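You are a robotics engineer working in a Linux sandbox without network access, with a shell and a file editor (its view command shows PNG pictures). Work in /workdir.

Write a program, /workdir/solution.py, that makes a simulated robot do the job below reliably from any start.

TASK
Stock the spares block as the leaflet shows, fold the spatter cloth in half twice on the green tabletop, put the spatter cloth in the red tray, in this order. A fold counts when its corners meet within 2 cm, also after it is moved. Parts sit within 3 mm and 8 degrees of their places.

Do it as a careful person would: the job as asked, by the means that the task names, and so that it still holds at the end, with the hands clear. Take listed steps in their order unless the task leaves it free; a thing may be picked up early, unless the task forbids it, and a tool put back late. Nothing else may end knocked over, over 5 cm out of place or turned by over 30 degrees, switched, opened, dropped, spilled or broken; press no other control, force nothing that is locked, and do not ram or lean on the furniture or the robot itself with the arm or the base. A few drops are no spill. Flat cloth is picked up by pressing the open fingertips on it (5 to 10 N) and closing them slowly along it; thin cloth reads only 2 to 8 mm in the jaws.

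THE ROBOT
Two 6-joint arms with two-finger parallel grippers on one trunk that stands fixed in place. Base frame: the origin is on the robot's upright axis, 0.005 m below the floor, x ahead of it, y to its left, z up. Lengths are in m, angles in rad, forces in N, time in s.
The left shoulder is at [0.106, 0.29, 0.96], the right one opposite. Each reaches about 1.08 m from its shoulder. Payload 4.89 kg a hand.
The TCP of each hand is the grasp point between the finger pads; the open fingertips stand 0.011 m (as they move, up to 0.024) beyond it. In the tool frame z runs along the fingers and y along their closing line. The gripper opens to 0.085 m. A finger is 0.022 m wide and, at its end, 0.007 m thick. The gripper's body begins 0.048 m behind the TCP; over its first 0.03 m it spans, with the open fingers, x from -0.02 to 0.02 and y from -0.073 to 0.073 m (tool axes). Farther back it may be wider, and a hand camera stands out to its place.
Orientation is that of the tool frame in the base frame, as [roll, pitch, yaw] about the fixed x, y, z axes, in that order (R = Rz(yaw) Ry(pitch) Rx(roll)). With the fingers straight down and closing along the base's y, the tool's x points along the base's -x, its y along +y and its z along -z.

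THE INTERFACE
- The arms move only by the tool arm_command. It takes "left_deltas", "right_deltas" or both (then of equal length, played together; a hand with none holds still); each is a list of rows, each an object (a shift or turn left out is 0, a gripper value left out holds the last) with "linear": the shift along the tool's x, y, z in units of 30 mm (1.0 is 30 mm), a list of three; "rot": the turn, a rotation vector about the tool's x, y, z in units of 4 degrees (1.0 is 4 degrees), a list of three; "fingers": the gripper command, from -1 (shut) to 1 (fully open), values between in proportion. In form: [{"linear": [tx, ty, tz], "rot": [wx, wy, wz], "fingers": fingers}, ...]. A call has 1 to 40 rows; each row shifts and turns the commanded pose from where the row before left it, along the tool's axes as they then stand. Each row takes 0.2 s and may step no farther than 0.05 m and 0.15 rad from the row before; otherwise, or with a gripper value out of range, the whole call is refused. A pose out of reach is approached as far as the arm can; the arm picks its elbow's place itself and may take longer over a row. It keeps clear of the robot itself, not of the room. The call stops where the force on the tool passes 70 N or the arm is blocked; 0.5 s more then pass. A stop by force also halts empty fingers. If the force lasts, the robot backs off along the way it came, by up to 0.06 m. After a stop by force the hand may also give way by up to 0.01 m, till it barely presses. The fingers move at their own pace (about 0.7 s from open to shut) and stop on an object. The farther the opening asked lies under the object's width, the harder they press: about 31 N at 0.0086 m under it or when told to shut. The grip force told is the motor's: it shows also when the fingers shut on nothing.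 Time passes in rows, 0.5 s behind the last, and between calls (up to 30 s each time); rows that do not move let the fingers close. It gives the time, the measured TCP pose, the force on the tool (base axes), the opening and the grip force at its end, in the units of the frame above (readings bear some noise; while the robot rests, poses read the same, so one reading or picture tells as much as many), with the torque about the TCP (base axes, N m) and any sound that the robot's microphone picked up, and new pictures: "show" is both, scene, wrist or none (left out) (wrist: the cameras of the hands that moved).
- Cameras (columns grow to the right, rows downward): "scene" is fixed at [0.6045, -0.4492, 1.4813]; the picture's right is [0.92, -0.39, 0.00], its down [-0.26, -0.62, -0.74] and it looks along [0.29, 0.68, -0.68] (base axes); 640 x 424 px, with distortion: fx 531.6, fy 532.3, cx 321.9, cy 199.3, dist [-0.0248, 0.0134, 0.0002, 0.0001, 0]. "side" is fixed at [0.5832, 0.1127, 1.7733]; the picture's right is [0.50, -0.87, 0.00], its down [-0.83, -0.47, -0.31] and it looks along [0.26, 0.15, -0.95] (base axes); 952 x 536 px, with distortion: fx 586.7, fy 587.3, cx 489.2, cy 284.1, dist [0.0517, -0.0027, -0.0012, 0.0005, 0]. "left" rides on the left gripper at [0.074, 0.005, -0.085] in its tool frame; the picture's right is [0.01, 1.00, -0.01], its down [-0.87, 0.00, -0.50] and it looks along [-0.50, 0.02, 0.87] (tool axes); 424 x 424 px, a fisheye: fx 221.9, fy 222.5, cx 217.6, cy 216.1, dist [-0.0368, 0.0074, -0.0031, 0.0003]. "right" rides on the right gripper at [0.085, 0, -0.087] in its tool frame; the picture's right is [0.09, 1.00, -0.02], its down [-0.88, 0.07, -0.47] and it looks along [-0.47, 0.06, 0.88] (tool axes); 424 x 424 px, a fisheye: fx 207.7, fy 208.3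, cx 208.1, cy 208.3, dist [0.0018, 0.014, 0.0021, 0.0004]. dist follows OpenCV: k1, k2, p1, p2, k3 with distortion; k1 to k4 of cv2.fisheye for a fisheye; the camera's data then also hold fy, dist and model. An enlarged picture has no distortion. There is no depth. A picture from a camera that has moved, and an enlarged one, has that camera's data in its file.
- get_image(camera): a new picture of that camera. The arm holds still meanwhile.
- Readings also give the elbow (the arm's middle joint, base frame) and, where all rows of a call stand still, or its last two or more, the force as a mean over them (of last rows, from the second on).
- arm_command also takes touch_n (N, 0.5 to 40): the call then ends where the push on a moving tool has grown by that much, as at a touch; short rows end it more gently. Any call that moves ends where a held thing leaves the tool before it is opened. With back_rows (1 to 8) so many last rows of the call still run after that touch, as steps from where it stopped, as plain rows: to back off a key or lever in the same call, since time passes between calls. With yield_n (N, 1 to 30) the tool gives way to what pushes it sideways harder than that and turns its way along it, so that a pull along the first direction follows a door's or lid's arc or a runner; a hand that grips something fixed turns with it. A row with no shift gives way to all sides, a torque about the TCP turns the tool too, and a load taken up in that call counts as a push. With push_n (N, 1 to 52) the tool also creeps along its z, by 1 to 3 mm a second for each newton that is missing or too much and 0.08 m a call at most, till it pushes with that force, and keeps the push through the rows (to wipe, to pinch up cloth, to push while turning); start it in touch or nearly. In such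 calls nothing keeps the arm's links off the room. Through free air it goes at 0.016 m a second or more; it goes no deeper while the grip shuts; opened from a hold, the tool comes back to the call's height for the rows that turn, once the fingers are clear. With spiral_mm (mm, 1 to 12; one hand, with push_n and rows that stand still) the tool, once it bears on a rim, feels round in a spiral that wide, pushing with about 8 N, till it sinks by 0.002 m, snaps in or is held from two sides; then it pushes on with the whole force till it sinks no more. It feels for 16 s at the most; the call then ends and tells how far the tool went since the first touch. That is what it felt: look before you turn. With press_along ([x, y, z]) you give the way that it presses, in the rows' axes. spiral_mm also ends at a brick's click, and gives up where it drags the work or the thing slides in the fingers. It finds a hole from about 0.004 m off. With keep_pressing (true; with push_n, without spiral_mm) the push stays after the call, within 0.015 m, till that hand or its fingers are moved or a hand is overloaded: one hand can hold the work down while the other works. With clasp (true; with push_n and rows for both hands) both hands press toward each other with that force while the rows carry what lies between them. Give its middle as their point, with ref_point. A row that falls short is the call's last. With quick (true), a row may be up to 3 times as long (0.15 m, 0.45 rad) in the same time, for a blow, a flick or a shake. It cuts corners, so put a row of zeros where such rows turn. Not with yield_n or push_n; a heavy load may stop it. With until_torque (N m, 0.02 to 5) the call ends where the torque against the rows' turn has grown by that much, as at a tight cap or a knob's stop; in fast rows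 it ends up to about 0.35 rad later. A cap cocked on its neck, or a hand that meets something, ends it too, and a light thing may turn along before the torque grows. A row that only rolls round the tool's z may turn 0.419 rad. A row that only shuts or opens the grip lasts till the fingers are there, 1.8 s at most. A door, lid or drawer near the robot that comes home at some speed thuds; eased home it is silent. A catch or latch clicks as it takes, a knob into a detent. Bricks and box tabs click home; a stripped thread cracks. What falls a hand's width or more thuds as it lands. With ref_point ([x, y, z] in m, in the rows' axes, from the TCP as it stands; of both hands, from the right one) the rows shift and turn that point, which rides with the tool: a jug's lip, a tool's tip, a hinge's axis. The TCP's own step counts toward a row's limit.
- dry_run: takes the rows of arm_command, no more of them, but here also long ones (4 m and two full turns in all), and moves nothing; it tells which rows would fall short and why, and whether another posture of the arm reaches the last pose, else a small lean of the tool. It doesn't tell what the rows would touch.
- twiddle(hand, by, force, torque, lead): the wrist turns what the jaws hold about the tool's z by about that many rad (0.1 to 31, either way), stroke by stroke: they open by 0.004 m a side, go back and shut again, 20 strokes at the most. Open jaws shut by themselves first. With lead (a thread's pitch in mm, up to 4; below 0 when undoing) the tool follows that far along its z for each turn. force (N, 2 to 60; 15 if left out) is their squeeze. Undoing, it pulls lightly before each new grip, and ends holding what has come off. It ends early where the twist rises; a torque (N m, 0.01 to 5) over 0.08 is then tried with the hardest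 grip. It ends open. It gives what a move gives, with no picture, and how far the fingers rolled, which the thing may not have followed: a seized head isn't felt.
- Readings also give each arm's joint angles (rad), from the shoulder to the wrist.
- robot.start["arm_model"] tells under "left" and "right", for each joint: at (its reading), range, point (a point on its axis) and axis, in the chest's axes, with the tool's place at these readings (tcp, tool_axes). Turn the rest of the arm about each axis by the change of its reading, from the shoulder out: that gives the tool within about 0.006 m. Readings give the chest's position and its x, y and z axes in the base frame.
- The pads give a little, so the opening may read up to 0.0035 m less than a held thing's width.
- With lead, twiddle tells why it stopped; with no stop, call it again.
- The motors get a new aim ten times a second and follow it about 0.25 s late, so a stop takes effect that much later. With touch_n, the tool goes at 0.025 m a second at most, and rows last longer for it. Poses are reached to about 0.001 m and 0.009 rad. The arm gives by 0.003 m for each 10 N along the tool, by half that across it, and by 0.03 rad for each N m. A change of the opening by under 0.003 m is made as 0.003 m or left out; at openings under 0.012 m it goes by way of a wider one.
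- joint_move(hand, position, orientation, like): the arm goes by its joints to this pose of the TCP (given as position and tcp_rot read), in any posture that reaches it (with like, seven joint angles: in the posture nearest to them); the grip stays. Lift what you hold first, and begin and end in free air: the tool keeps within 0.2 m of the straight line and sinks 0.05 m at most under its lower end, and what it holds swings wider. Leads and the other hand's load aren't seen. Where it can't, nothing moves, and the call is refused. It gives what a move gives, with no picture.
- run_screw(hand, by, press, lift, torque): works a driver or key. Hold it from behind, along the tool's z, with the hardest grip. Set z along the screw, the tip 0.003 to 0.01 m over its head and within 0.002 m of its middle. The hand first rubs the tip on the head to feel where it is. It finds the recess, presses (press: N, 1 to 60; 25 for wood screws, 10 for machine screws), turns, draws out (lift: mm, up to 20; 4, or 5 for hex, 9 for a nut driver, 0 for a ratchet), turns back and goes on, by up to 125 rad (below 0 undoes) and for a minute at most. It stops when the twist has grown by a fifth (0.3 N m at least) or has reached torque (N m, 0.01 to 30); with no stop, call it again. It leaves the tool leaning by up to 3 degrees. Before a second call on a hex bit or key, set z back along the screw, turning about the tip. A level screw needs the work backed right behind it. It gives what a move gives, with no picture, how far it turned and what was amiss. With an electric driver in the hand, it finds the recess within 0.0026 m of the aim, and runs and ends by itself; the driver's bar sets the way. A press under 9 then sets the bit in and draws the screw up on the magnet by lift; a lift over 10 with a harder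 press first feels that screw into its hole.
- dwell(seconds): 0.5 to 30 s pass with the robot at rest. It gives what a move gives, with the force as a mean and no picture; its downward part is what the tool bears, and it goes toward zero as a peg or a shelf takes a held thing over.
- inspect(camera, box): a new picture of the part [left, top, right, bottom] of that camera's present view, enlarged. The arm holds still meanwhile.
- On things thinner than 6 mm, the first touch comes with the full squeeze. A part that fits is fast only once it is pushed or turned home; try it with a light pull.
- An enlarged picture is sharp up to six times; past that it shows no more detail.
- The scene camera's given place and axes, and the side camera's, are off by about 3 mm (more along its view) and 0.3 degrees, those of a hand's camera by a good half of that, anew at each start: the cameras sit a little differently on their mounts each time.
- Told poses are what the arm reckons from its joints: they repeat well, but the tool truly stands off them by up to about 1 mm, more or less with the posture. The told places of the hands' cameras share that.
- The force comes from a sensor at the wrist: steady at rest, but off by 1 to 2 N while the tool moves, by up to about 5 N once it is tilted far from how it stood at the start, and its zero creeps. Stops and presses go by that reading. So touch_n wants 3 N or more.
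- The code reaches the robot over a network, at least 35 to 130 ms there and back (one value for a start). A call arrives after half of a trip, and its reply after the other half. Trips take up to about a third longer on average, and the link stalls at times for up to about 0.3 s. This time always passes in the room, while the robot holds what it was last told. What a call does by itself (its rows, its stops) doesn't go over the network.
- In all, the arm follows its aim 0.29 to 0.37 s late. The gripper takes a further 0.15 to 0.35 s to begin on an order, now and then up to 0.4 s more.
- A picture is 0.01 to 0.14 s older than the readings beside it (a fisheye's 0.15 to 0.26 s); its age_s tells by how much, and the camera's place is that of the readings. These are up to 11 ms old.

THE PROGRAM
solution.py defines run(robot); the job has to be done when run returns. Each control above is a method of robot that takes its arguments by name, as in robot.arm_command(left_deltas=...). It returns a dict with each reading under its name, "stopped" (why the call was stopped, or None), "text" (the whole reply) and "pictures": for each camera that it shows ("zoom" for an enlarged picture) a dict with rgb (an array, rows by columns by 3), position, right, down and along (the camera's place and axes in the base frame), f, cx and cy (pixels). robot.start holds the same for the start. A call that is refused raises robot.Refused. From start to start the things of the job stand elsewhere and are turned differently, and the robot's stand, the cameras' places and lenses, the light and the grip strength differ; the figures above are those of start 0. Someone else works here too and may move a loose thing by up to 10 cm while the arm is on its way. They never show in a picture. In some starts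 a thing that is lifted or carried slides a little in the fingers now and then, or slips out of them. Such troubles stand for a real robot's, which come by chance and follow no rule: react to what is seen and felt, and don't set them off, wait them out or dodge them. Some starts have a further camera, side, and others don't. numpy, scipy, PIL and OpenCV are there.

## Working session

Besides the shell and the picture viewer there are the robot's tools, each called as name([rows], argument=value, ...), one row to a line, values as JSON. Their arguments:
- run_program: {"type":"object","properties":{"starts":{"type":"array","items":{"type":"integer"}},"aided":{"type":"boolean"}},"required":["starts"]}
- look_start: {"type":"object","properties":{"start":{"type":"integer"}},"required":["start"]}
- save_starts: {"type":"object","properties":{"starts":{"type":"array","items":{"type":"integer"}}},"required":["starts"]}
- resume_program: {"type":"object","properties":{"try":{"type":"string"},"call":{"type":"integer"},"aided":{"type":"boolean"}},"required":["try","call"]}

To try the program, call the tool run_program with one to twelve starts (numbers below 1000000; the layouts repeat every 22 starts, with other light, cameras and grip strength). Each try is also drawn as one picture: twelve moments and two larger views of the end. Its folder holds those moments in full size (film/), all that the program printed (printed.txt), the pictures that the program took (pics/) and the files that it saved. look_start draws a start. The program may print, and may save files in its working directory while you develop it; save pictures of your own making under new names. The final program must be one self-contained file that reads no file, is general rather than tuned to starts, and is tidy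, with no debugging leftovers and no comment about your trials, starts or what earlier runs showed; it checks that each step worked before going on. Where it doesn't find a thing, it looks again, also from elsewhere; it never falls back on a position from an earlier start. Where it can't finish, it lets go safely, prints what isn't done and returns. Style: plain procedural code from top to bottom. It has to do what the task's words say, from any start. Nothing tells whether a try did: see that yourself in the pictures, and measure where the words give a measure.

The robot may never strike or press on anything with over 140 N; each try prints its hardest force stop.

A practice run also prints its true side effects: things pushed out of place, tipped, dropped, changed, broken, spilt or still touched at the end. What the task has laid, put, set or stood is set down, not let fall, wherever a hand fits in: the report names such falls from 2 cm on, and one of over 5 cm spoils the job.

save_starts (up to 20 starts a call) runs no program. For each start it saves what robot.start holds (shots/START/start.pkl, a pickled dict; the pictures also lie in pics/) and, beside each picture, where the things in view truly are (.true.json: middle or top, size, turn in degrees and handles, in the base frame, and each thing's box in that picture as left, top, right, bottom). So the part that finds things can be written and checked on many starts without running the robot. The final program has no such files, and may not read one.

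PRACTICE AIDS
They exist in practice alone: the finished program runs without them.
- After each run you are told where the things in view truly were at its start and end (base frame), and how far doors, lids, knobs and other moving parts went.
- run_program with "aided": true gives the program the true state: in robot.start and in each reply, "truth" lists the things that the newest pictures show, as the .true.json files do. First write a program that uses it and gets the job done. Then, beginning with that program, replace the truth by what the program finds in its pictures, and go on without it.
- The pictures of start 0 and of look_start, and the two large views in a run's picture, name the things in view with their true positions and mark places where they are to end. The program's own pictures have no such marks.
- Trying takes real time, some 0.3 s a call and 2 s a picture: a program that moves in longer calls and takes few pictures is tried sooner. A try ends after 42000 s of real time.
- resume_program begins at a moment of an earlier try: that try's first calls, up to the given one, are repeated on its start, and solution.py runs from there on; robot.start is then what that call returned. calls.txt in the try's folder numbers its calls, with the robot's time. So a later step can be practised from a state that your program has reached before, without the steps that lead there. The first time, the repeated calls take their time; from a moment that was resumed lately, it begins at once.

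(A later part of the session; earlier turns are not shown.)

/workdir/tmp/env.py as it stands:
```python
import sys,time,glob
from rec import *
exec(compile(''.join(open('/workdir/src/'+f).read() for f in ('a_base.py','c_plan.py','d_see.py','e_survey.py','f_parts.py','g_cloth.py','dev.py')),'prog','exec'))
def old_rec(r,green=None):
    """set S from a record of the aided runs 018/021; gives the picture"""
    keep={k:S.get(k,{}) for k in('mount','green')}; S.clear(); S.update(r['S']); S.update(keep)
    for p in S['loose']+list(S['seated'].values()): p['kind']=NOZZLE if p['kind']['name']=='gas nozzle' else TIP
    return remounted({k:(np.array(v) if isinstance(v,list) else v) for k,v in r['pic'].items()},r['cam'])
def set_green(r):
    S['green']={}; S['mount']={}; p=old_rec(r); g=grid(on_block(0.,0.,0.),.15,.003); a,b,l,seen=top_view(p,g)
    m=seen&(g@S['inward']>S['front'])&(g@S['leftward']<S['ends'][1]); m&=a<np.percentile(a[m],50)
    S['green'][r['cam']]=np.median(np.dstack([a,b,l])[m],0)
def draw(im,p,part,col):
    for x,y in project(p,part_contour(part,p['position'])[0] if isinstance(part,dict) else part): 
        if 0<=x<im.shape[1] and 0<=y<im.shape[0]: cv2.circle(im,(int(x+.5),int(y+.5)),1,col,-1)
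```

```bash
cd /workdir; cat src/e_survey.py src/f_parts.py src/h_run.py; cat tmp/q2.py
```

```text
# ---------------------------------------------------------------- looking the work over

def require(condition, trouble):
    if not condition:
        raise RuntimeError(trouble)


def nearest_hand(point):
    return min(HANDS, key=lambda hand: np.linalg.norm(point - S["arm"][hand]["shoulder"]))


def view_pose(hand, point, distance, roll=0.0):
    """Fingers toward a point from a distance, leaning no more than the reach asks."""
    outward = point - S["arm"][hand]["shoulder"]
    for tilt in np.arange(0, 1.0, 0.05):
        z = lean(outward, tilt)
        pose = point - distance * z, rolled(hand, point - distance * z, z, roll)
        if reaches(hand, *pose):
            break
    return pose


def rest_pose(hand, azimuth=0.0):
    p = at_height(S["arm"][hand]["shoulder"] + 0.4 * heading(azimuth), S["top"] + 0.38)
    return p, tool_frame(-UP, heading(azimuth + math.pi / 2))


def go_high(poses):
    """Bring hands up and then across to poses high above the table; a hand without a pose goes to rest."""
    routes = {}
    for hand in HANDS:
        (p, R), goal = S["aim"][hand], poses.get(hand, rest_pose(hand))
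        if not arrived(hand, goal, 0.03):
            z = max(p[2], goal[0][2])
            while z > p[2] and not reaches(hand, at_height(p, z), R):
                z -= 0.02
            routes[hand] = [(at_height(p, max(z, p[2])), R), goal]
    if routes:
        move_together(routes)


def locate_tray(pictures):
    sightings = [find_tray(picture, np.array([0.7, 0.0]), 1.0) for picture in pictures]
    S["tray"] = max(sightings, key=lambda sighting: sighting[0])[1]
    return S["tray"] is not None


def find_workplace():
    """Find the red tray, looking round if need be, and from there the table."""
    found = locate_tray(S["cameras"].values())
    for azimuth in (0.0, 0.7, -0.7, None):
        for nearer in (0.18, 0.3) if found else ():
            middle = S["tray"].mean(0)
            hand = nearest_hand(middle)
            spot = middle - nearer * unit(at_height(middle - S["arm"][hand]["shoulder"], 0))
            go_high({hand: view_pose(hand, spot, 0.36)})
            picture = look(hand)
            S["green"] = {}
            measure_green(picture, middle)
            if find_table(picture) and depth_behind_edge(middle) > 0.05:
                return hand
        require(azimuth is not None, "the red tray on the green tabletop was not found")
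        go_high({hand: rest_pose(hand, azimuth) for hand in HANDS})
        S["green"] = {}
        found = locate_tray([look(camera) for camera in S["cameras"]])


def overlook(hand, attempt=0):
    """From high above, note where the table's edge, the tray, the cloth and the block are; whether all were seen."""
    side, roll = ((-0.04, 0.0), (-0.14, 0.6), (0.04, -0.6))[attempt % 3]
    spot = on_table(0.14, S["tray"].mean(0) @ S["leftward"] + side)
    go_high({hand: view_pose(hand, spot, 0.34, roll)})
    picture = look(hand)
    measure_green(picture, spot)
    find_table(picture)
    area, corners = find_tray(picture, S["tray"].mean(0), 0.35)
    if area > 0.02:
        S["tray"] = corners
    cloth = cloth_points(picture, spot, 0.7, 0.003)
    if cloth is not None:
        S["cloth"] = hull(cloth)
    for place in find_block(picture, spot):
        close = zoom(hand, at_height(place, S["top"] + BLOCK_HEIGHT), 0.12)
        if search_block(close, [place], 0.0 if S["mount"] else 0.06):
            for kind in KINDS:
                for index in range(4):
                    check_seat(close, kind, index)
            return S["cloth"] is not None
    return False


def find_work(hand):
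    require(any(overlook(hand, attempt) for attempt in range(3)), "the spares block or the cloth was not found")


def missing(kind):
    return [index for index in range(4) if (kind["name"], index) not in S["seated"]]


def gather_parts(hand):
    """From the high view, search round the block till all loose parts are seen clearly or nothing is left to search."""
    block, outline, found = on_block(0.0, 0.0, 0.0), block_outline(), []
    for depth, side in ((0.14, 0.0), (0.14, -0.19), (0.36, -0.19), (0.36, 0.02), (0.14, -0.42), (0.14, 0.16)):
        centre = on_table(depth, min(block @ S["leftward"], S["ends"][1] - 0.12) + side)
        picture = zoom(hand, centre, 0.17)
        found += [part for part in find_parts(picture, centre, 0.2, S["top"]) if depth_in(outline, part["foot"]) < 0]
        if depth_in(outline, centre) > -0.1:
            found += [part for part in find_parts(picture, block, 0.11, S["top"] + BLOCK_HEIGHT * S["scale"])
                      if depth_in(outline, along_part(part, 0.022)) > 0]
        S["loose"] = []
        for part in sorted(found, key=lambda part: -part["support"]):
            waist = along_part(part, 0.022)
            if (depth_behind_edge(waist) > -0.005 and waist @ S["leftward"] < S["ends"][1] + 0.12
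                    and sum(other["kind"] is part["kind"] for other in S["loose"]) < len(missing(part["kind"]))
                    and all(np.linalg.norm(cross(along_part(other, 0.022) - waist, unit(picture["position"] - waist)))
                            > 0.009 for other in S["loose"])):
                S["loose"].append(part)
        if sum(part["support"] > 0.45 for part in S["loose"]) + len(S["seated"]) == 8:
            break


def looks_bare(hand, point):
    points = grid(point, 0.028, 0.001)
    red, blue, _, seen = top_view(zoom(hand, point, 0.045), points)
    return np.mean(seen & (red - blue > 0.25) & (depth_behind_edge(points) > 0.006)) < 0.01


def touch_table(hand):
    """The table's height as the fingertips feel it at a free place."""
    for _, point in free_places(None, on_block(0.0, 0.0, 0.0)):
        p, R = tip_pose(point, view_pose(hand, point, fingertip(0))[1], 0)
        if (pose_cost(hand, (p, R), 0, obstacles(point)) < 1.5 and looks_bare(hand, point)
                and go(hand, route_to(hand, raised((p, R), 0.05)), opening=0)):
            touched = move(hand, [raised((p, R), -0.014)], step=0.002, touch_n=4)["stopped"]
            error = (S["pose"][hand][0] - p)[2]
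            move(hand, [raised((p, R), 0.09)])
            if touched and error < 0.006:
                return S["top"] + error
    raise RuntimeError("the tabletop could not be felt")


def solve_sightings(sightings, top, doubt):
    """The block's middle, its scale and the errors of the camera's mount that best suit sightings of the block."""
    rows = [np.diag([0, 0, 1 / doubt, 0] + [1 / 0.002] * 3 + [1 / 0.003] * 3)]
    values = [rows[0][2] * top]
    for picture, middle, scale in sightings:
        ray, axes = middle - picture["position"], camera_axes(picture)
        rows.append(np.column_stack([np.eye(3), -ray / scale, -axes, -np.cross(axes.T, ray).T]) / 0.0003)
        values.append(picture["position"] / 0.0003)
    rows, values = np.vstack(rows), np.concatenate(values)
    solution = np.linalg.lstsq(rows, values, rcond=None)[0]
    return solution, np.abs(rows @ solution - values).max()


def sight_block(hand):
    """Sightings (picture, middle, scale) of the block from all round that agree with each other, or None."""
    sightings = []
    for distance, roll in ((0.24, -1.4), (0.13, -1.4), (0.13, 0.0), (0.13, 1.4)):
        middle = on_block(0.0, 0.0, 0.03)
        move(hand, [view_pose(hand, middle, distance, roll)])
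        picture = zoom(hand, middle, 0.1)
        if not (update_block(picture, (0.006, 0.006, 0.02, 0.04), 0.5)
                or search_block(picture, find_block(picture, middle), 0.06)):
            return None
        sightings.append((picture, on_block(0.0, 0.0, 0.0), S["scale"]))
        solution, misfit = solve_sightings(sightings, S["top"], 0.03)
        if misfit > 6:
            return None
        S.update(block=(*solution[:2], S["block"][2]), top=solution[2], scale=solution[3])
    return sightings


def calibrate(hand):
    """Measure the table's height, the block's scale and how the hand's camera sits on its mount."""
    for _ in range(3):
        sightings = sight_block(hand)
        find_work(hand)
        if sightings:
            break
    require(sightings, "the spares block could not be measured")
    S["mount"][hand] = np.split(solve_sightings(sightings, S["top"], 0.03)[0][4:], 2)
    gather_parts(hand)
    top = touch_table(hand)
    solution = solve_sightings(sightings, top, 0.0005)[0]
    S["mount"][hand] = np.split(solution[4:], 2)
    for part in S["loose"]:
        part["foot"] = part["foot"] + (top - S["top"]) * UP
    S.update(top=top, scale=solution[3])


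def survey(hand, attempt):
    """Look the work over anew; gives the hand that is nearest to the block."""
    if not overlook(hand, attempt):
        find_work(hand)
    if hand != nearest_hand(on_block(0.0, 0.0, 0.0)):
        hand = nearest_hand(on_block(0.0, 0.0, 0.0))
        find_work(hand)
    if hand in S["mount"]:
        gather_parts(hand)
    else:
        calibrate(hand)
    return hand


# ---------------------------------------------------------------- stocking the block

def holding(hand):
    return S["width"][hand] > 0.005


def look_at_part(hand, part):
    """Measure a part from close by; whether it is still about where it was."""
    middle = along_part(part, 0.024)
    picture = zoom(hand, middle, 0.045)
    seen = [refit_part(picture, part)]
    if seen[0]["support"] < 0.48:
        level = part["foot"][2] - (0 if standing(part) else part["kind"]["rest"] * S["scale"])
        seen += [other for other in find_parts(picture, middle, 0.06, level)
                 if other["kind"] is part["kind"] and np.linalg.norm(along_part(other, 0.024) - middle) < 0.018]
    best = max(seen, key=lambda other: other["support"])
    if best["support"] > LEAST_SUPPORT:
        part.update(best)
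    return best["support"] > LEAST_SUPPORT


def take(hand, part, closing, tilt):
    """Grip a part; gives how it sits in the hand, or None."""
    pose, opening = grip_pose(part, closing, tilt), opening_for(part, closing)
    if not go(hand, route_to(hand, raised(pose, 0.036 if abs(tilt) < 1 else 0.02)), opening=opening):
        return None
    level = 0.0
    if abs(tilt) < 1:
        move(hand, [pose], step=0.005, touch_n=4)
    elif move(hand, [raised(pose, -0.005)], step=0.002, touch_n=4)["stopped"]:
        level = (S["pose"][hand][0] - pose[0])[2] + 0.002
        move(hand, [raised(pose, level - 0.001)])
    if not arrived(hand, pose, 0.007):
        return None
    if set_fingers(hand, 0) < 0.009 * S["scale"]:
        set_fingers(hand, opening)
        return None
    S["taken"] = (S["aim"][hand], opening)
    return in_hand(part, raised(S["pose"][hand], -level))


def set_down(hand, pose, opening):
    """Lower what the hand holds to a pose, let go and lift the hand; whether it got there with the part."""
    if not (go(hand, route_to(hand, raised(pose, 0.028))) and holding(hand)):
        return False
    move(hand, [raised(pose, -0.0005)], step=0.003, touch_n=3)
    set_fingers(hand, opening)
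    S["taken"] = None
    return go(hand, [raised(pose, 0.06)])


def put_back(hand):
    """Return a held part to where it was taken, and leave the fingers open."""
    if S["taken"] and holding(hand):
        set_down(hand, *S["taken"])
    require(not (S["taken"] and holding(hand)), "a part could not be put back")
    S["taken"] = None


def hover_over_seat(hand, kind, held, index):
    """Carry a part over its seat and measure the block from there; gives the pose that stands it there, or None."""
    for _ in range(3):
        seat = seats(kind)[index]
        seating = best_seating(hand, kind, held, seat)
        if not seating:
            return None
        above = raised(standing_pose(held, seat, seating[1]), 0.044 if kind is NOZZLE else 0.032)
        if not (go(hand, route_to(hand, above)) and holding(hand)):
            return None
        if update_block(zoom(hand, seat + 0.01 * UP, 0.075), (0.002, 0.002, 0.02, 0), 0.34, seat):
            return standing_pose(held, seats(kind)[index], seating[1])
        find_work(hand)
    return None


def insert(hand, kind, pose):
    """Lower a held part onto its peg or into its hole, feeling for it if it meets the rim; whether it went on."""
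    start, end, enough = (0.034, 0.0005, 0.014) if kind is NOZZLE else (0.009, -0.008, -0.005)
    if not go(hand, [raised(pose, start)]):
        return False
    move(hand, [raised(pose, end)], step=0.004 if kind is NOZZLE else 0.002, touch_n=3)
    for radius in (4, 9):
        before = S["pose"][hand][0][2]
        if before < pose[0][2] + enough:
            return True
        send({hand: [S["aim"][hand]] * 2}, push_n=8, spiral_mm=radius, press_along=(-UP @ pose[1]).tolist())
        if S["pose"][hand][0][2] < before - 0.005:
            return True
    return False


def seat_part(hand, part, index):
    """Take one part to its seat, by way of the table's edge if it has to be gripped anew; whether it sits."""
    kind, seat = part["kind"], seats(part["kind"])[index]
    for _, closing, tilt in grips(hand, part, (0, 0.25, 0.5, 0.7))[:1]:
        plan = seating_grip(hand, part, seat) if standing(part) else staging(hand, part, seat)
        closing, tilt = plan[1:3] if plan else (closing, tilt)
        go(hand, route_to(hand, raised(grip_pose(part, closing, tilt), 0.06)), opening=opening_for(part, closing))
    for regrips in range(4):
        if not look_at_part(hand, part):
            return False
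        grip = seating_grip(hand, part, seat)
        if grip and (regrips or standing(part) or grip[0] < 3):
            break
        plan = staging(hand, part, seat)
        if grip and not plan:
            break
        if not (plan and regrips < 3 and take(hand, part, *plan[1:3])
                and set_down(hand, laying_pose(part, S["aim"][hand], plan[3]), opening_for(part, plan[1]))):
            return False
        part.update(plan[3])
    held = take(hand, part, *grip[1:])
    S["loose"] = [other for other in S["loose"] if other is not part]
    pose = held and hover_over_seat(hand, kind, held, index)
    if not (pose and insert(hand, kind, pose)):
        return False
    set_fingers(hand, S["width"][hand] + 0.009)
    S["taken"] = None
    move(hand, [(at_height(S["aim"][hand][0], pose[0][2] + 0.06), pose[1])], step=0.02)
    picture = zoom(hand, seat + 0.02 * UP, 0.08)
    update_block(picture, (0.0012, 0.0012, 0.015, 0), 0.3, seat)
    return check_seat(picture, kind, index)


def stock_block(hand):
    """The nozzles onto the pegs, then the contact tips into the holes, the farthest seat first."""
    hand, setbacks, fruitless = survey(hand, 0), 0, 0
    while kind := next((kind for kind in KINDS if missing(kind)), None):
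        index = max(missing(kind), key=lambda i: np.linalg.norm(seats(kind)[i] - S["arm"][hand]["shoulder"]))
        part = next_part(hand, kind)
        worked = part is not None and seat_part(hand, part, index)
        setbacks, fruitless = setbacks + (not worked), 0 if worked else fruitless + 1
        if not worked or len(S["seated"]) == 8:
            put_back(hand)
            require(setbacks < 16 and fruitless < 6, f"a {kind['name']} could not be {'seated' if part else 'found'}")
            hand = survey(hand, max(fruitless - 1, 0))


# ---------------------------------------------------------------- the job

def let_go():
    """Set down whatever a hand still holds, and bring both hands clear of the work."""
    for hand in HANDS:
        if S["width"][hand] > 0.001 and S["grip"][hand] > 8:
            p, R = S["aim"][hand]
            move(hand, [(at_height(p, S["top"] + 0.03), R)], step=0.005, touch_n=4)
            set_fingers(hand, S["width"][hand] + 0.015)
    go_high({})


def run(robot):
    begin(robot)
    to_do = ["stock the spares block", "fold the spatter cloth twice and put it in the red tray"]
    try:
        stock_block(find_workplace())
        to_do.pop(0)
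        fold_and_stow(nearest_hand(S["tray"].mean(0)))
    except (RuntimeError, robot.Refused) as trouble:
        print(f"Stopped: {trouble}. Not done: {'; '.join(to_do)}.")
    let_go()
# recall / false finds of the first gather_parts of runs
exec(open('/workdir/tmp/env.py').read())
from multiprocessing import Pool
def one(d):
    R=recs(d); i=next(k for k,r in enumerate(R) if "gather_parts" in r["tags"]); G=[]
    while "gather_parts" in R[i]["tags"]: G.append(R[i]); i+=1
    truth={}
    for r in R[i-len(G)-2:i]:
        for t in r["truth"]:
            if t["name"] in("gas nozzle","contact tip"): truth[tuple(t["centre"])]=t
    S["green"]=G[0]["S"]["green"]; S["mount"]=G[0]["S"]["mount"]; pics=[old_rec(r) for r in G]; it=iter(pics)
    class Out(Exception): pass
    def z(*a):
        try: return next(it)
        except StopIteration: raise Out
    globals()["zoom"]=z
    try: gather_parts(G[0]["cam"]); o=''
    except Out: o='MORE '
    T=[true_part(t) for t in truth.values()]
    m=lambda a,b: a["kind"]["name"]==b["kind"]["name"] and np.linalg.norm((along_part(a,.022)-along_part(b,.022))[:2])<.008
    o+=' '.join('MISS'+short(t) for t in T if not any(m(t,p) for p in S["loose"]))+' '.join(' FALSE'+short(p) for p in S["loose"] if not any(m(t,p) for t in T))
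    top=[t for r in R[:i] for t in r["truth"] if t["name"]=="green tabletop"][0]["top"][2]
    return f"{d[-12:]} n{len(G)} min{min(p['support'] for p in S['loose']):.2f} dz{(G[0]['S']['top']-top)*1000:+.1f}/{(R[i]['S']['top']-top)*1000:+.1f} {o}"
with Pool(2) as p: print(*p.map(one,sys.argv[1:]),sep='\n')
```

```bash
cd /workdir; cat src/g_cloth.py
```

```text
# ---------------------------------------------------------------- looking at the cloth

# An edge of the cloth is (middle, direction away from the robot, length).
OUTWARD = {"left": 1, "right": -1}


def see_cloth(hand):
    """Look at the cloth from above; notes what is round it and gives its shape."""
    for height in (0.16 + np.ptp(S["cloth"] @ S["inward"]) / 2, 0.34, 0.38, 0.34):
        centre = at_height(rectangle(S["cloth"]).mean(0), S["top"])
        spot = on_table(np.clip(depth_behind_edge(centre) + 0.05, 0.14, 0.42), centre @ S["leftward"])
        go_high({hand: view_pose(hand, spot, height)})
        picture = look(hand)
        points = cloth_points(picture, centre, 0.5)
        if points is not None:
            shape = cloth_shape(points - edge_error(picture, hull(points)) * S["inward"], S["inward"])
            S["cloth"], S["clutter"] = shape["outline"], clutter(picture, centre)
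            if np.linalg.norm(shape["centre"] - centre) < 0.05:
                return shape
    raise RuntimeError("the cloth was not found")


def expect_cloth(edge, length):
    middle, inward, width = edge
    S["cloth"] = np.array([middle + u * length * inward + v * width / 2 * cross(UP, inward)
                           for u, v in ((0, -1), (1, -1), (1, 1), (0, 1))])


def within(points, outline, margin):
    return points is not None and all(depth_in(outline, point) > -margin for point in hull(points))


def folds_in(shape):
    """How often the cloth is folded in half, by its size against its size when flat; None if it lies otherwise."""
    sides = np.sort([shape["length"], shape["width"]]) / S["flat"]
    for folds, expected in enumerate(((1, 1), (0.5, 1), (0.5, 0.5))):
        if shape["fill"] > 0.88 and np.abs(sides - expected).max() < 0.1:
            return folds
    return None


def seen_corner(hand, edge, facing):
    """The corner on a hand's side of an edge of the cloth that faces in a direction, as that hand sees it."""
    outward = OUTWARD[hand] * S["leftward"]
    expected = edge[0] + edge[2] / 2 * outward
    points = cloth_points(look(hand), expected, 0.09, 0.001)
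    corner = expected if points is None else cloth_corner(points, outward, facing)
    return corner if np.linalg.norm(corner - expected) < 0.07 else expected


# ---------------------------------------------------------------- sliding and clamping the cloth

# The cloth is slid over the table's edge and clamped there, one finger under it and one on it.
# A hold gives for each hand how far to the left of an edge's middle it clamps, and how far it is swung round.
FLAT_OVERHANG, STRIP_OVERHANG, CORNER_OVERHANG = 0.021, 0.029, 0.031
FLAT_INSET, STRIP_INSET = 0.03, 0.024
EDGE_GAP, CLAMP_TILT, CLAMP_OPENING, SWUNG_APART = 0.003, 1.0, 0.062, 0.35
# The lower fingertip's way round the overhang to the table's face, as (ahead, height, lean, opening).
WAY_IN = [(-0.04, 0.14, 0.6, CLAMP_OPENING), (-0.044, 0.02, CLAMP_TILT, CLAMP_OPENING),
          (-0.038, -0.025, CLAMP_TILT, CLAMP_OPENING), (-0.012, -0.031, CLAMP_TILT, CLAMP_OPENING),
          (0, -0.031, CLAMP_TILT, CLAMP_OPENING)]


def holding_cloth(hands):
    return all(0.001 < S["width"][hand] < 0.012 for hand in hands)


def leaning(hand, pose_at, wanted):
    """Of the poses that a function gives for a lean, one in reach and clear of things, nearest to the wanted lean."""
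    poses = [pose_at(wanted + change) for change in sorted(np.linspace(-0.4, 1.2, 33), key=abs)]
    balls = obstacles(on_block(0.0, 0.0, 0.0))
    return max(poses, key=lambda pose: min(clearance(pose, 0.022, balls), 0.002) if reaches(hand, *pose, 0.03) else -1)


def lower_fingertip(R, opening):
    return R @ [0, -math.copysign(opening / 2, R[2, 1]), fingertip(opening)]


def clamp_pose(hand, hold, edge, ahead, height, tilt, opening=0.0):
    """A hand's pose with its lower fingertip so far ahead of an edge and above it, and its camera outward."""
    (middle, inward, _), (aside, swing) = edge, hold[hand]
    left, way = cross(UP, inward), turn(UP, swing) @ inward
    tip = middle + aside * left + ahead * inward + height * UP
    clamping = tool_frame(lean(way, CLAMP_TILT), OUTWARD[hand] * lean(way, CLAMP_TILT + math.pi / 2))

    def pose_at(tilt):
        R = turn(left, CLAMP_TILT - tilt) @ clamping
        return tip - lower_fingertip(R, opening), R
    return leaning(hand, pose_at, tilt) if tilt < CLAMP_TILT else pose_at(tilt)


def at_corners(width, inset):
    return {hand: OUTWARD[hand] * (width / 2 - inset) for hand in HANDS}


def best_hold(asides, side):
    """The least swung hold that the arms can take at a place along the table's edge, or None.

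    Two hands that clamp close together are swung apart.
    """
    rim, both = (on_table(0, side), S["inward"], 0), len(asides) > 1
    apart = SWUNG_APART * (both and asides["left"] < 0.09)
    for swing in (0, -0.15, -0.3, -0.45, -0.6) if both else (0,):
        hold = {hand: (aside, swing - OUTWARD[hand] * apart) for hand, aside in asides.items()}
        if all(reaches(hand, *clamp_pose(hand, hold, rim, *point)) for hand in hold
               for point in WAY_IN[1:] + [(-0.015, 0, CLAMP_TILT), (-0.02, 0.13, CLAMP_TILT)]):
            return hold
    return None


def best_side(asides, wanted, length, width):
    """The place along the table's edge where a cloth of this size lies clear of other things and is easy to clamp."""
    others = S["clutter"][depth_behind_edge(S["clutter"]) < length] @ S["leftward"]

    def cost(side):
        holds = [best_hold(asides, side + error) for error in (-0.01, 0.01)]
        swing = max(-swing for hold in holds for _, swing in hold.values()) if all(holds) else 100
        gap = np.abs(others - side).min(initial=1) - width / 2
        return 8 * max(0.025 - gap, 0) + abs(side - wanted) + 0.5 * swing
    return min(wanted + np.arange(-0.2, 0.201, 0.01), key=cost)


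def angle_to_inward(direction):
    return math.atan2(-direction @ S["leftward"], direction @ S["inward"])


def slide_cloth(presses, closing, opening, pivot, goals):
    """Press the fingers of each hand on a point of the cloth and lead a pivot through goals (point, angle turned).

    Gives whether the cloth still lay where it was seen.
    """
    def route(hand, closing):
        poses = []
        for goal, angle in [(pivot, 0)] + goals:
            point, span = goal + turn(UP, angle) @ (presses[hand] - pivot), turn(UP, angle) @ closing
            away = cross(span, UP) * np.sign(cross(span, UP) @ (point - S["arm"][hand]["shoulder"]))
            poses.append(leaning(hand, lambda tilt: tip_pose(point, tool_frame(lean(away, tilt), span), opening), 0))
        return poses

    def winding(hand, poses):
        rolls = [posture(hand, *pose)[1] for pose in poses]
        return np.abs(rolls).max() + 10 * (abs(rolls[-1] - rolls[0] + goals[-1][1]) > 2)

    routes = {hand: min(route(hand, closing), route(hand, -closing), key=lambda poses: winding(hand, poses)) for hand in presses}
    go_high({hand: raised(poses[0], 0.14) for hand, poses in routes.items()})
    move_together({hand: [raised(poses[0], 0.04)] for hand, poses in routes.items()}, opening=opening)
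    if not all(arrived(hand, raised(poses[0], 0.04)) and within(cloth_points(look(hand), presses[hand], 0.1), S["cloth"], 0.03)
               for hand, poses in routes.items()):
        return False
    move_together({hand: [raised(poses[0], 0.012)] for hand, poses in routes.items()}, step=0.015)
    move_together({hand: [raised(poses[0], 0.001)] for hand, poses in routes.items()}, step=0.0015, touch_n=3)
    send({hand: [S["aim"][hand]] * 7 for hand in routes}, push_n=5)
    move_together({hand: [raised(pose, (S["aim"][hand][0] - poses[0][0])[2]) for pose in poses[1:]]
                   for hand, poses in routes.items()}, step=0.006, swing=0.07, push_n=5)
    move_together({hand: [raised(S["aim"][hand], 0.04)] for hand in routes}, step=0.02)
    S["cloth"] = goals[-1][0] + (S["cloth"] - pivot) @ turn(UP, goals[-1][1]).T
    S["open"] = turn(UP, goals[-1][1]) @ S["open"]
    return True


def shape_as_expected(hand):
    """The cloth's shape if it lies where it was slid to, else None."""
    expected = S["cloth"]
    shape = see_cloth(hand)
    return shape if within(shape["outline"], expected, 0.03) and depth_behind_edge(shape["outline"]).min() < -0.005 else None


def turn_to_edge(hand, shape, along, overhang, asides):
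    """Turn the folded cloth so that a direction in it points away from the robot and its near end overhangs the table.

    Gives its shape there, or None.
    """
    centre, length, angle = shape["centre"], np.ptp(shape["outline"] @ along), angle_to_inward(along)
    side = best_side(asides, centre @ S["leftward"], length, 0.2)
    goals = [(on_table(length / 2 + 0.01, side), angle)] * (abs(angle) > 0.3)
    goals.append((on_table(((centre - shape["outline"]) @ along).max() - overhang, side), angle))
    return shape_as_expected(hand) if slide_cloth({hand: centre}, along, FULL_OPENING, centre, goals) else None


def carry_cloth(hold, edge, path, **options):
    """Lead the hands along a path of (ahead, height, lean) from an edge; whether they still hold the cloth."""
    reply = move_together({hand: [clamp_pose(hand, hold, edge, *point) for point in path] for hand in hold}, **options)
    return not reply["stopped"] and holding_cloth(hold)


def work_fingers(hold, edge, path):
    """Move the hands and their fingers together through a path of (ahead, height, lean, opening), a row each."""
    send({hand: [clamp_pose(hand, hold, edge, *point) for point in path] for hand in hold}, [point[3] for point in path])


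def feel_edge(shape):
    """Note the table's front edge as a fingertip of each hand feels it in front of the flat cloth."""
    asides, felt = at_corners(shape["width"], FLAT_INSET), {}
    side = best_side(asides, shape["centre"] @ S["leftward"], 0.06, shape["width"])
    hold, rim = best_hold(asides, side), (on_table(0, side), S["inward"], 0)
    require(hold, "the table's edge is out of reach")
    go_high({hand: clamp_pose(hand, hold, rim, *WAY_IN[0]) for hand in hold})
    carry_cloth(hold, rim, [(-0.018, height, CLAMP_TILT, 0.04) for height in (0.03, -0.012)], opening=0.04)
    for hand in hold:
        touched = move(hand, [clamp_pose(hand, hold, rim, 0.014, -0.012, CLAMP_TILT, 0.04)], step=0.0012, touch_n=4)["stopped"]
        p, R = S["pose"][hand]
        felt[hand] = p + lower_fingertip(R, 0.04) + 0.011 * abs(R[:, 0] @ S["inward"]) * S["inward"]
        move(hand, [clamp_pose(hand, hold, rim, -0.018, height, CLAMP_TILT, 0.04) for height in (-0.012, 0.03)])
        require(touched, "the table's edge could not be felt")
    S["leftward"] = unit(at_height(felt["left"] - felt["right"], 0))
    S["inward"] = cross(S["leftward"], UP)
    S["front"] = felt["left"] @ S["inward"]


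def clamp_overhang(asides, middle):
    """Clamp the cloth beside a point that overhangs the table; gives the hold and the depth of the bite, or None."""
    hold = best_hold(asides, middle @ S["leftward"])
    if not hold:
        return None
    gap = EDGE_GAP + max(0.011 * abs(math.sin(swing)) for _, swing in hold.values())
    rim = (on_table(-gap, middle @ S["leftward"]), S["inward"], 0)
    go_high({hand: clamp_pose(hand, hold, rim, *WAY_IN[0]) for hand in hold})
    carry_cloth(hold, rim, WAY_IN[1:-1], opening=CLAMP_OPENING)
    carry_cloth(hold, rim, WAY_IN[-1:], step=0.003, touch_n=4)
    if all(arrived(hand, clamp_pose(hand, hold, rim, *WAY_IN[-1])) for hand in hold):
        work_fingers(hold, rim, [(0, -opening / 2, CLAMP_TILT, opening) for opening in np.linspace(CLAMP_OPENING, 0.016, 12)])
        work_fingers(hold, rim, [(0, 0.002, CLAMP_TILT, 0)] * 9)
        if holding_cloth(hold):
            return hold, (rim[0] - middle) @ S["inward"]
        work_fingers(hold, rim, [(0, -0.008, CLAMP_TILT, 0.02)] * 4)
    carry_cloth(hold, rim, [(-0.04, -0.008, CLAMP_TILT, 0.02), WAY_IN[1]])
    return None


def lay_edge(hold, edge, bite, tilt, level):
    """Lower the held edge onto an edge, the fingers leaning toward the cloth, and draw them off it."""
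    way = math.copysign(1, tilt)
    path = [(way * (bite + ahead), level + height, share * tilt)
            for ahead, height, share in ((0.038, 0.05, 0.7), (0.014, 0.022, 1), (0.007, 0.006, 1))]
    carry_cloth(hold, edge, path, step=0.012)
    work_fingers(hold, edge, [(*path[-1], opening) for opening in (0.014, 0.018, 0.022, 0.022)])
    carry_cloth(hold, edge, [(-0.008 * way, level + height, tilt, 0.022) for height in (bite + 0.006, 0.09)], step=0.01)


# ---------------------------------------------------------------- folding the cloth and putting it away

def fold_first(hand, shape):
    """Hang the cloth from its near corners, lay its lower half down away from the robot and bring the corners back."""
    middle, inward, width = near_edge(shape)
    left, asides = cross(UP, inward), at_corners(width, FLAT_INSET)
    presses = {hand: middle + 0.042 * inward + 0.95 * aside * left for hand, aside in asides.items()}
    side = best_side(asides, middle @ S["leftward"], shape["length"] - FLAT_OVERHANG, width)
    shape = (slide_cloth(presses, left, 0.03, middle, [(on_table(-FLAT_OVERHANG, side), angle_to_inward(inward))])
             and shape_as_expected(hand))
    clamped = shape and clamp_overhang(asides, near_edge(shape)[0])
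    if not clamped:
        return
    hold, bite = clamped
    hang, laid = shape["length"] - bite, (on_table(0.03, side), S["inward"], width)
    if (carry_cloth(hold, laid, [(-0.03, 0.04, CLAMP_TILT), (0.05, 0.16, 0.5), (0.05, hang + 0.015, 0.1),
                                 (0, hang + 0.015, 0)], step=0.02)
            and carry_cloth(hold, laid, [(0, hang - 0.005, 0), (0.035, hang - 0.045, 0), (0.15, 0.115, 0.1),
                                         (0.09, 0.1, 0.3)], step=0.012)):
        laid = edge_between(*(seen_corner(name, laid, -S["inward"]) for name in HANDS))
    lay_edge(hold, laid, bite + 0.008, 0.6, 0.004)
    expect_cloth(laid, shape["length"] / 2)
    S["open"] = -laid[1]


def fold_second(hand, shape):
    """Turn the strip end on, draw it toward the robot by its near corners and turn these over onto the far ones."""
    along = shape["ahead"] if shape["length"] > shape["width"] else cross(UP, shape["ahead"])
    along = along * OUTWARD[hand] * np.sign(cross(UP, along) @ S["open"])
    shape = turn_to_edge(hand, shape, along, STRIP_OVERHANG, at_corners(S["flat"] / 2, STRIP_INSET))
    near = shape and near_edge(shape)
    clamped = near and clamp_overhang(at_corners(near[2], STRIP_INSET), near[0])
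    if not clamped:
        return
    (hold, bite), half, side = clamped, shape["length"] / 2, near[0] @ S["leftward"]
    far = (on_table(half, side), S["inward"], near[2])
    arc = [((bite - half) * math.cos(angle), (half - bite) * math.sin(angle), 0.6 - 0.6 * angle)
           for angle in np.linspace(0.2, 1.1, 5)]
    carry_cloth(hold, (on_table(0.028, side), S["inward"], 0), arc, step=0.012)
    crease = (on_table(depth_behind_edge(seen_corner(hand, far, S["inward"])) - half, side), S["inward"], 0)
    height = half - bite - 0.02
    carry_cloth(hold, crease, [(0.025, height, -0.35)], step=0.012)

    # Past the upright, the stiff folded side goes on by itself; held any longer, it would drag the lower half along.
    helper = {name: hold.pop(name) for name in HANDS if name != hand}
    work_fingers(helper, crease, [(0.025 + 0.012 * k, height + 0.008 * k, -0.35, 0.014) for k in (0, 0, *range(7))])
    outward = OUTWARD[hand] * (near[2] / 2 - 0.004)
    carry_cloth(helper, (crease[0] - 1.5 * outward * S["leftward"], S["inward"], 0), [(0.06, height + 0.1, 0, 0.014)])
    corner = seen_corner(hand, far, S["inward"])
    way = unit(corner - crease[0] - outward * S["leftward"])
    far = (corner - outward * cross(UP, way), way, near[2])
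    lay_edge(hold, far, bite + 0.001, -0.6, 0.008)
    expect_cloth(far, -half)
    S["open"] = S["inward"] + OUTWARD[hand] * S["leftward"]


def diagonal(shape, direction):
    """The direction of the cloth's diagonal that is nearest to a given one."""
    return max((unit(corner - at_height(shape["centre"], corner[2])) for corner in rectangle(shape["outline"])),
               key=lambda way: way @ direction)


def see_tray(hand, hold, height):
    """Carry the cloth to where the hand's camera sees all of the tray past it, and note the tray's place."""
    for aside in (0.12, 0.16, 0.08):
        middle = at_height(S["tray"].mean(0), S["top"])
        way = unit(at_height(middle - S["arm"][hand]["shoulder"], 0))
        if not carry_cloth(hold, (middle - OUTWARD[hand] * aside * cross(UP, way), way, 0), [(-0.14, height, 0.2)], step=0.02):
            return False
        area, corners = find_tray(look(hand), middle, 0.35)
        if area:
            S["tray"] = corners
            if area > 0.025:
                return True
    return False


def place_in_tray(hand, hold, length, bite):
    """The held corner's place and the cloth's direction, along that diagonal of the tray which suits the hand best."""
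    middle = at_height(S["tray"].mean(0), S["top"] + TRAY_FLOOR)

    def cost(laid):
        first, last = (clamp_pose(hand, hold, laid, *point) for point in ((length - 0.02, length, 0.2), (bite, 0.01, 0.45)))
        return (10 * (not (reaches(hand, *first) and reaches(hand, *last))) + first[1][2, 2]
                + abs(posture(hand, *last)[1] - posture(hand, *S["aim"][hand])[1])
                - 100 * min(clearance(last, 0.022, obstacles(last[0])), 0.02))
    return min(((middle - length / 2 * way, way, 0) for way in map(unit, S["tray"] - S["tray"].mean(0))), key=cost)


def carry_to_tray(hand, shape):
    """Hang the folded cloth from its open corner, set the opposite one into the tray's far corner and lay it down."""
    shape = turn_to_edge(hand, shape, diagonal(shape, -S["open"]), CORNER_OVERHANG, {hand: 0})
    if not shape:
        return
    along = diagonal(shape, S["inward"])
    extent = (shape["outline"] - shape["centre"]) @ along
    corner, length = shape["centre"] + extent.min() * along, np.ptp(extent)
    clamped = clamp_overhang({hand: 0}, corner)
    if not clamped:
        return
    hold, bite = clamped
    hang, laid = length - bite, (on_table(0.02, corner @ S["leftward"]), S["inward"], 0)
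    if (carry_cloth(hold, laid, [(-0.02, 0.04, CLAMP_TILT), (0.05, hang, 0.5), (0.05, hang + 0.1, 0.2)], step=0.02)
            and see_tray(hand, hold, hang + 0.1)):
        laid = place_in_tray(hand, hold, length, bite)
    carry_cloth(hold, laid, [(length - 0.02, hang + height, 0.2) for height in (0.1, 0.02)], step=0.02)
    carry_cloth(hold, laid, [(length - 0.025, hang - 0.005, 0.25), (length - 0.07, hang - 0.045, 0.3)], step=0.012)
    lay_edge(hold, laid, bite - 0.005, 0.45, 0.002)
    S["cloth"] = laid[0] + (S["cloth"] - corner) @ turn(UP, -angle_to_inward(laid[1])).T
    S["open"] = -laid[1]


def fold_and_stow(hand):
    """Look at the cloth and do what is due, till it lies in the tray folded twice."""
    shape = see_cloth(hand)
    S["flat"], S["open"] = (shape["length"] + shape["width"]) / 2, -S["inward"]
    feel_edge(shape)
    for _ in range(14):
        shape = see_cloth(hand)
        centre, folds = shape["centre"], folds_in(shape)
        if depth_behind_edge(shape["outline"]).min() < -0.012:
            slide_cloth({hand: centre}, S["leftward"], FULL_OPENING, centre, [(centre + 0.05 * S["inward"], 0)])
            continue
        require(folds is not None, "the cloth lies in a heap")
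        if folds == 2 and within(shape["outline"], S["tray"], 0.006):
            return
        require(depth_in(S["tray"], centre) < -0.03, "the cloth lies on the tray's rim")
        (fold_first, fold_second, carry_to_tray)[folds](hand, shape)
    raise RuntimeError("the cloth could not be taken hold of")
```

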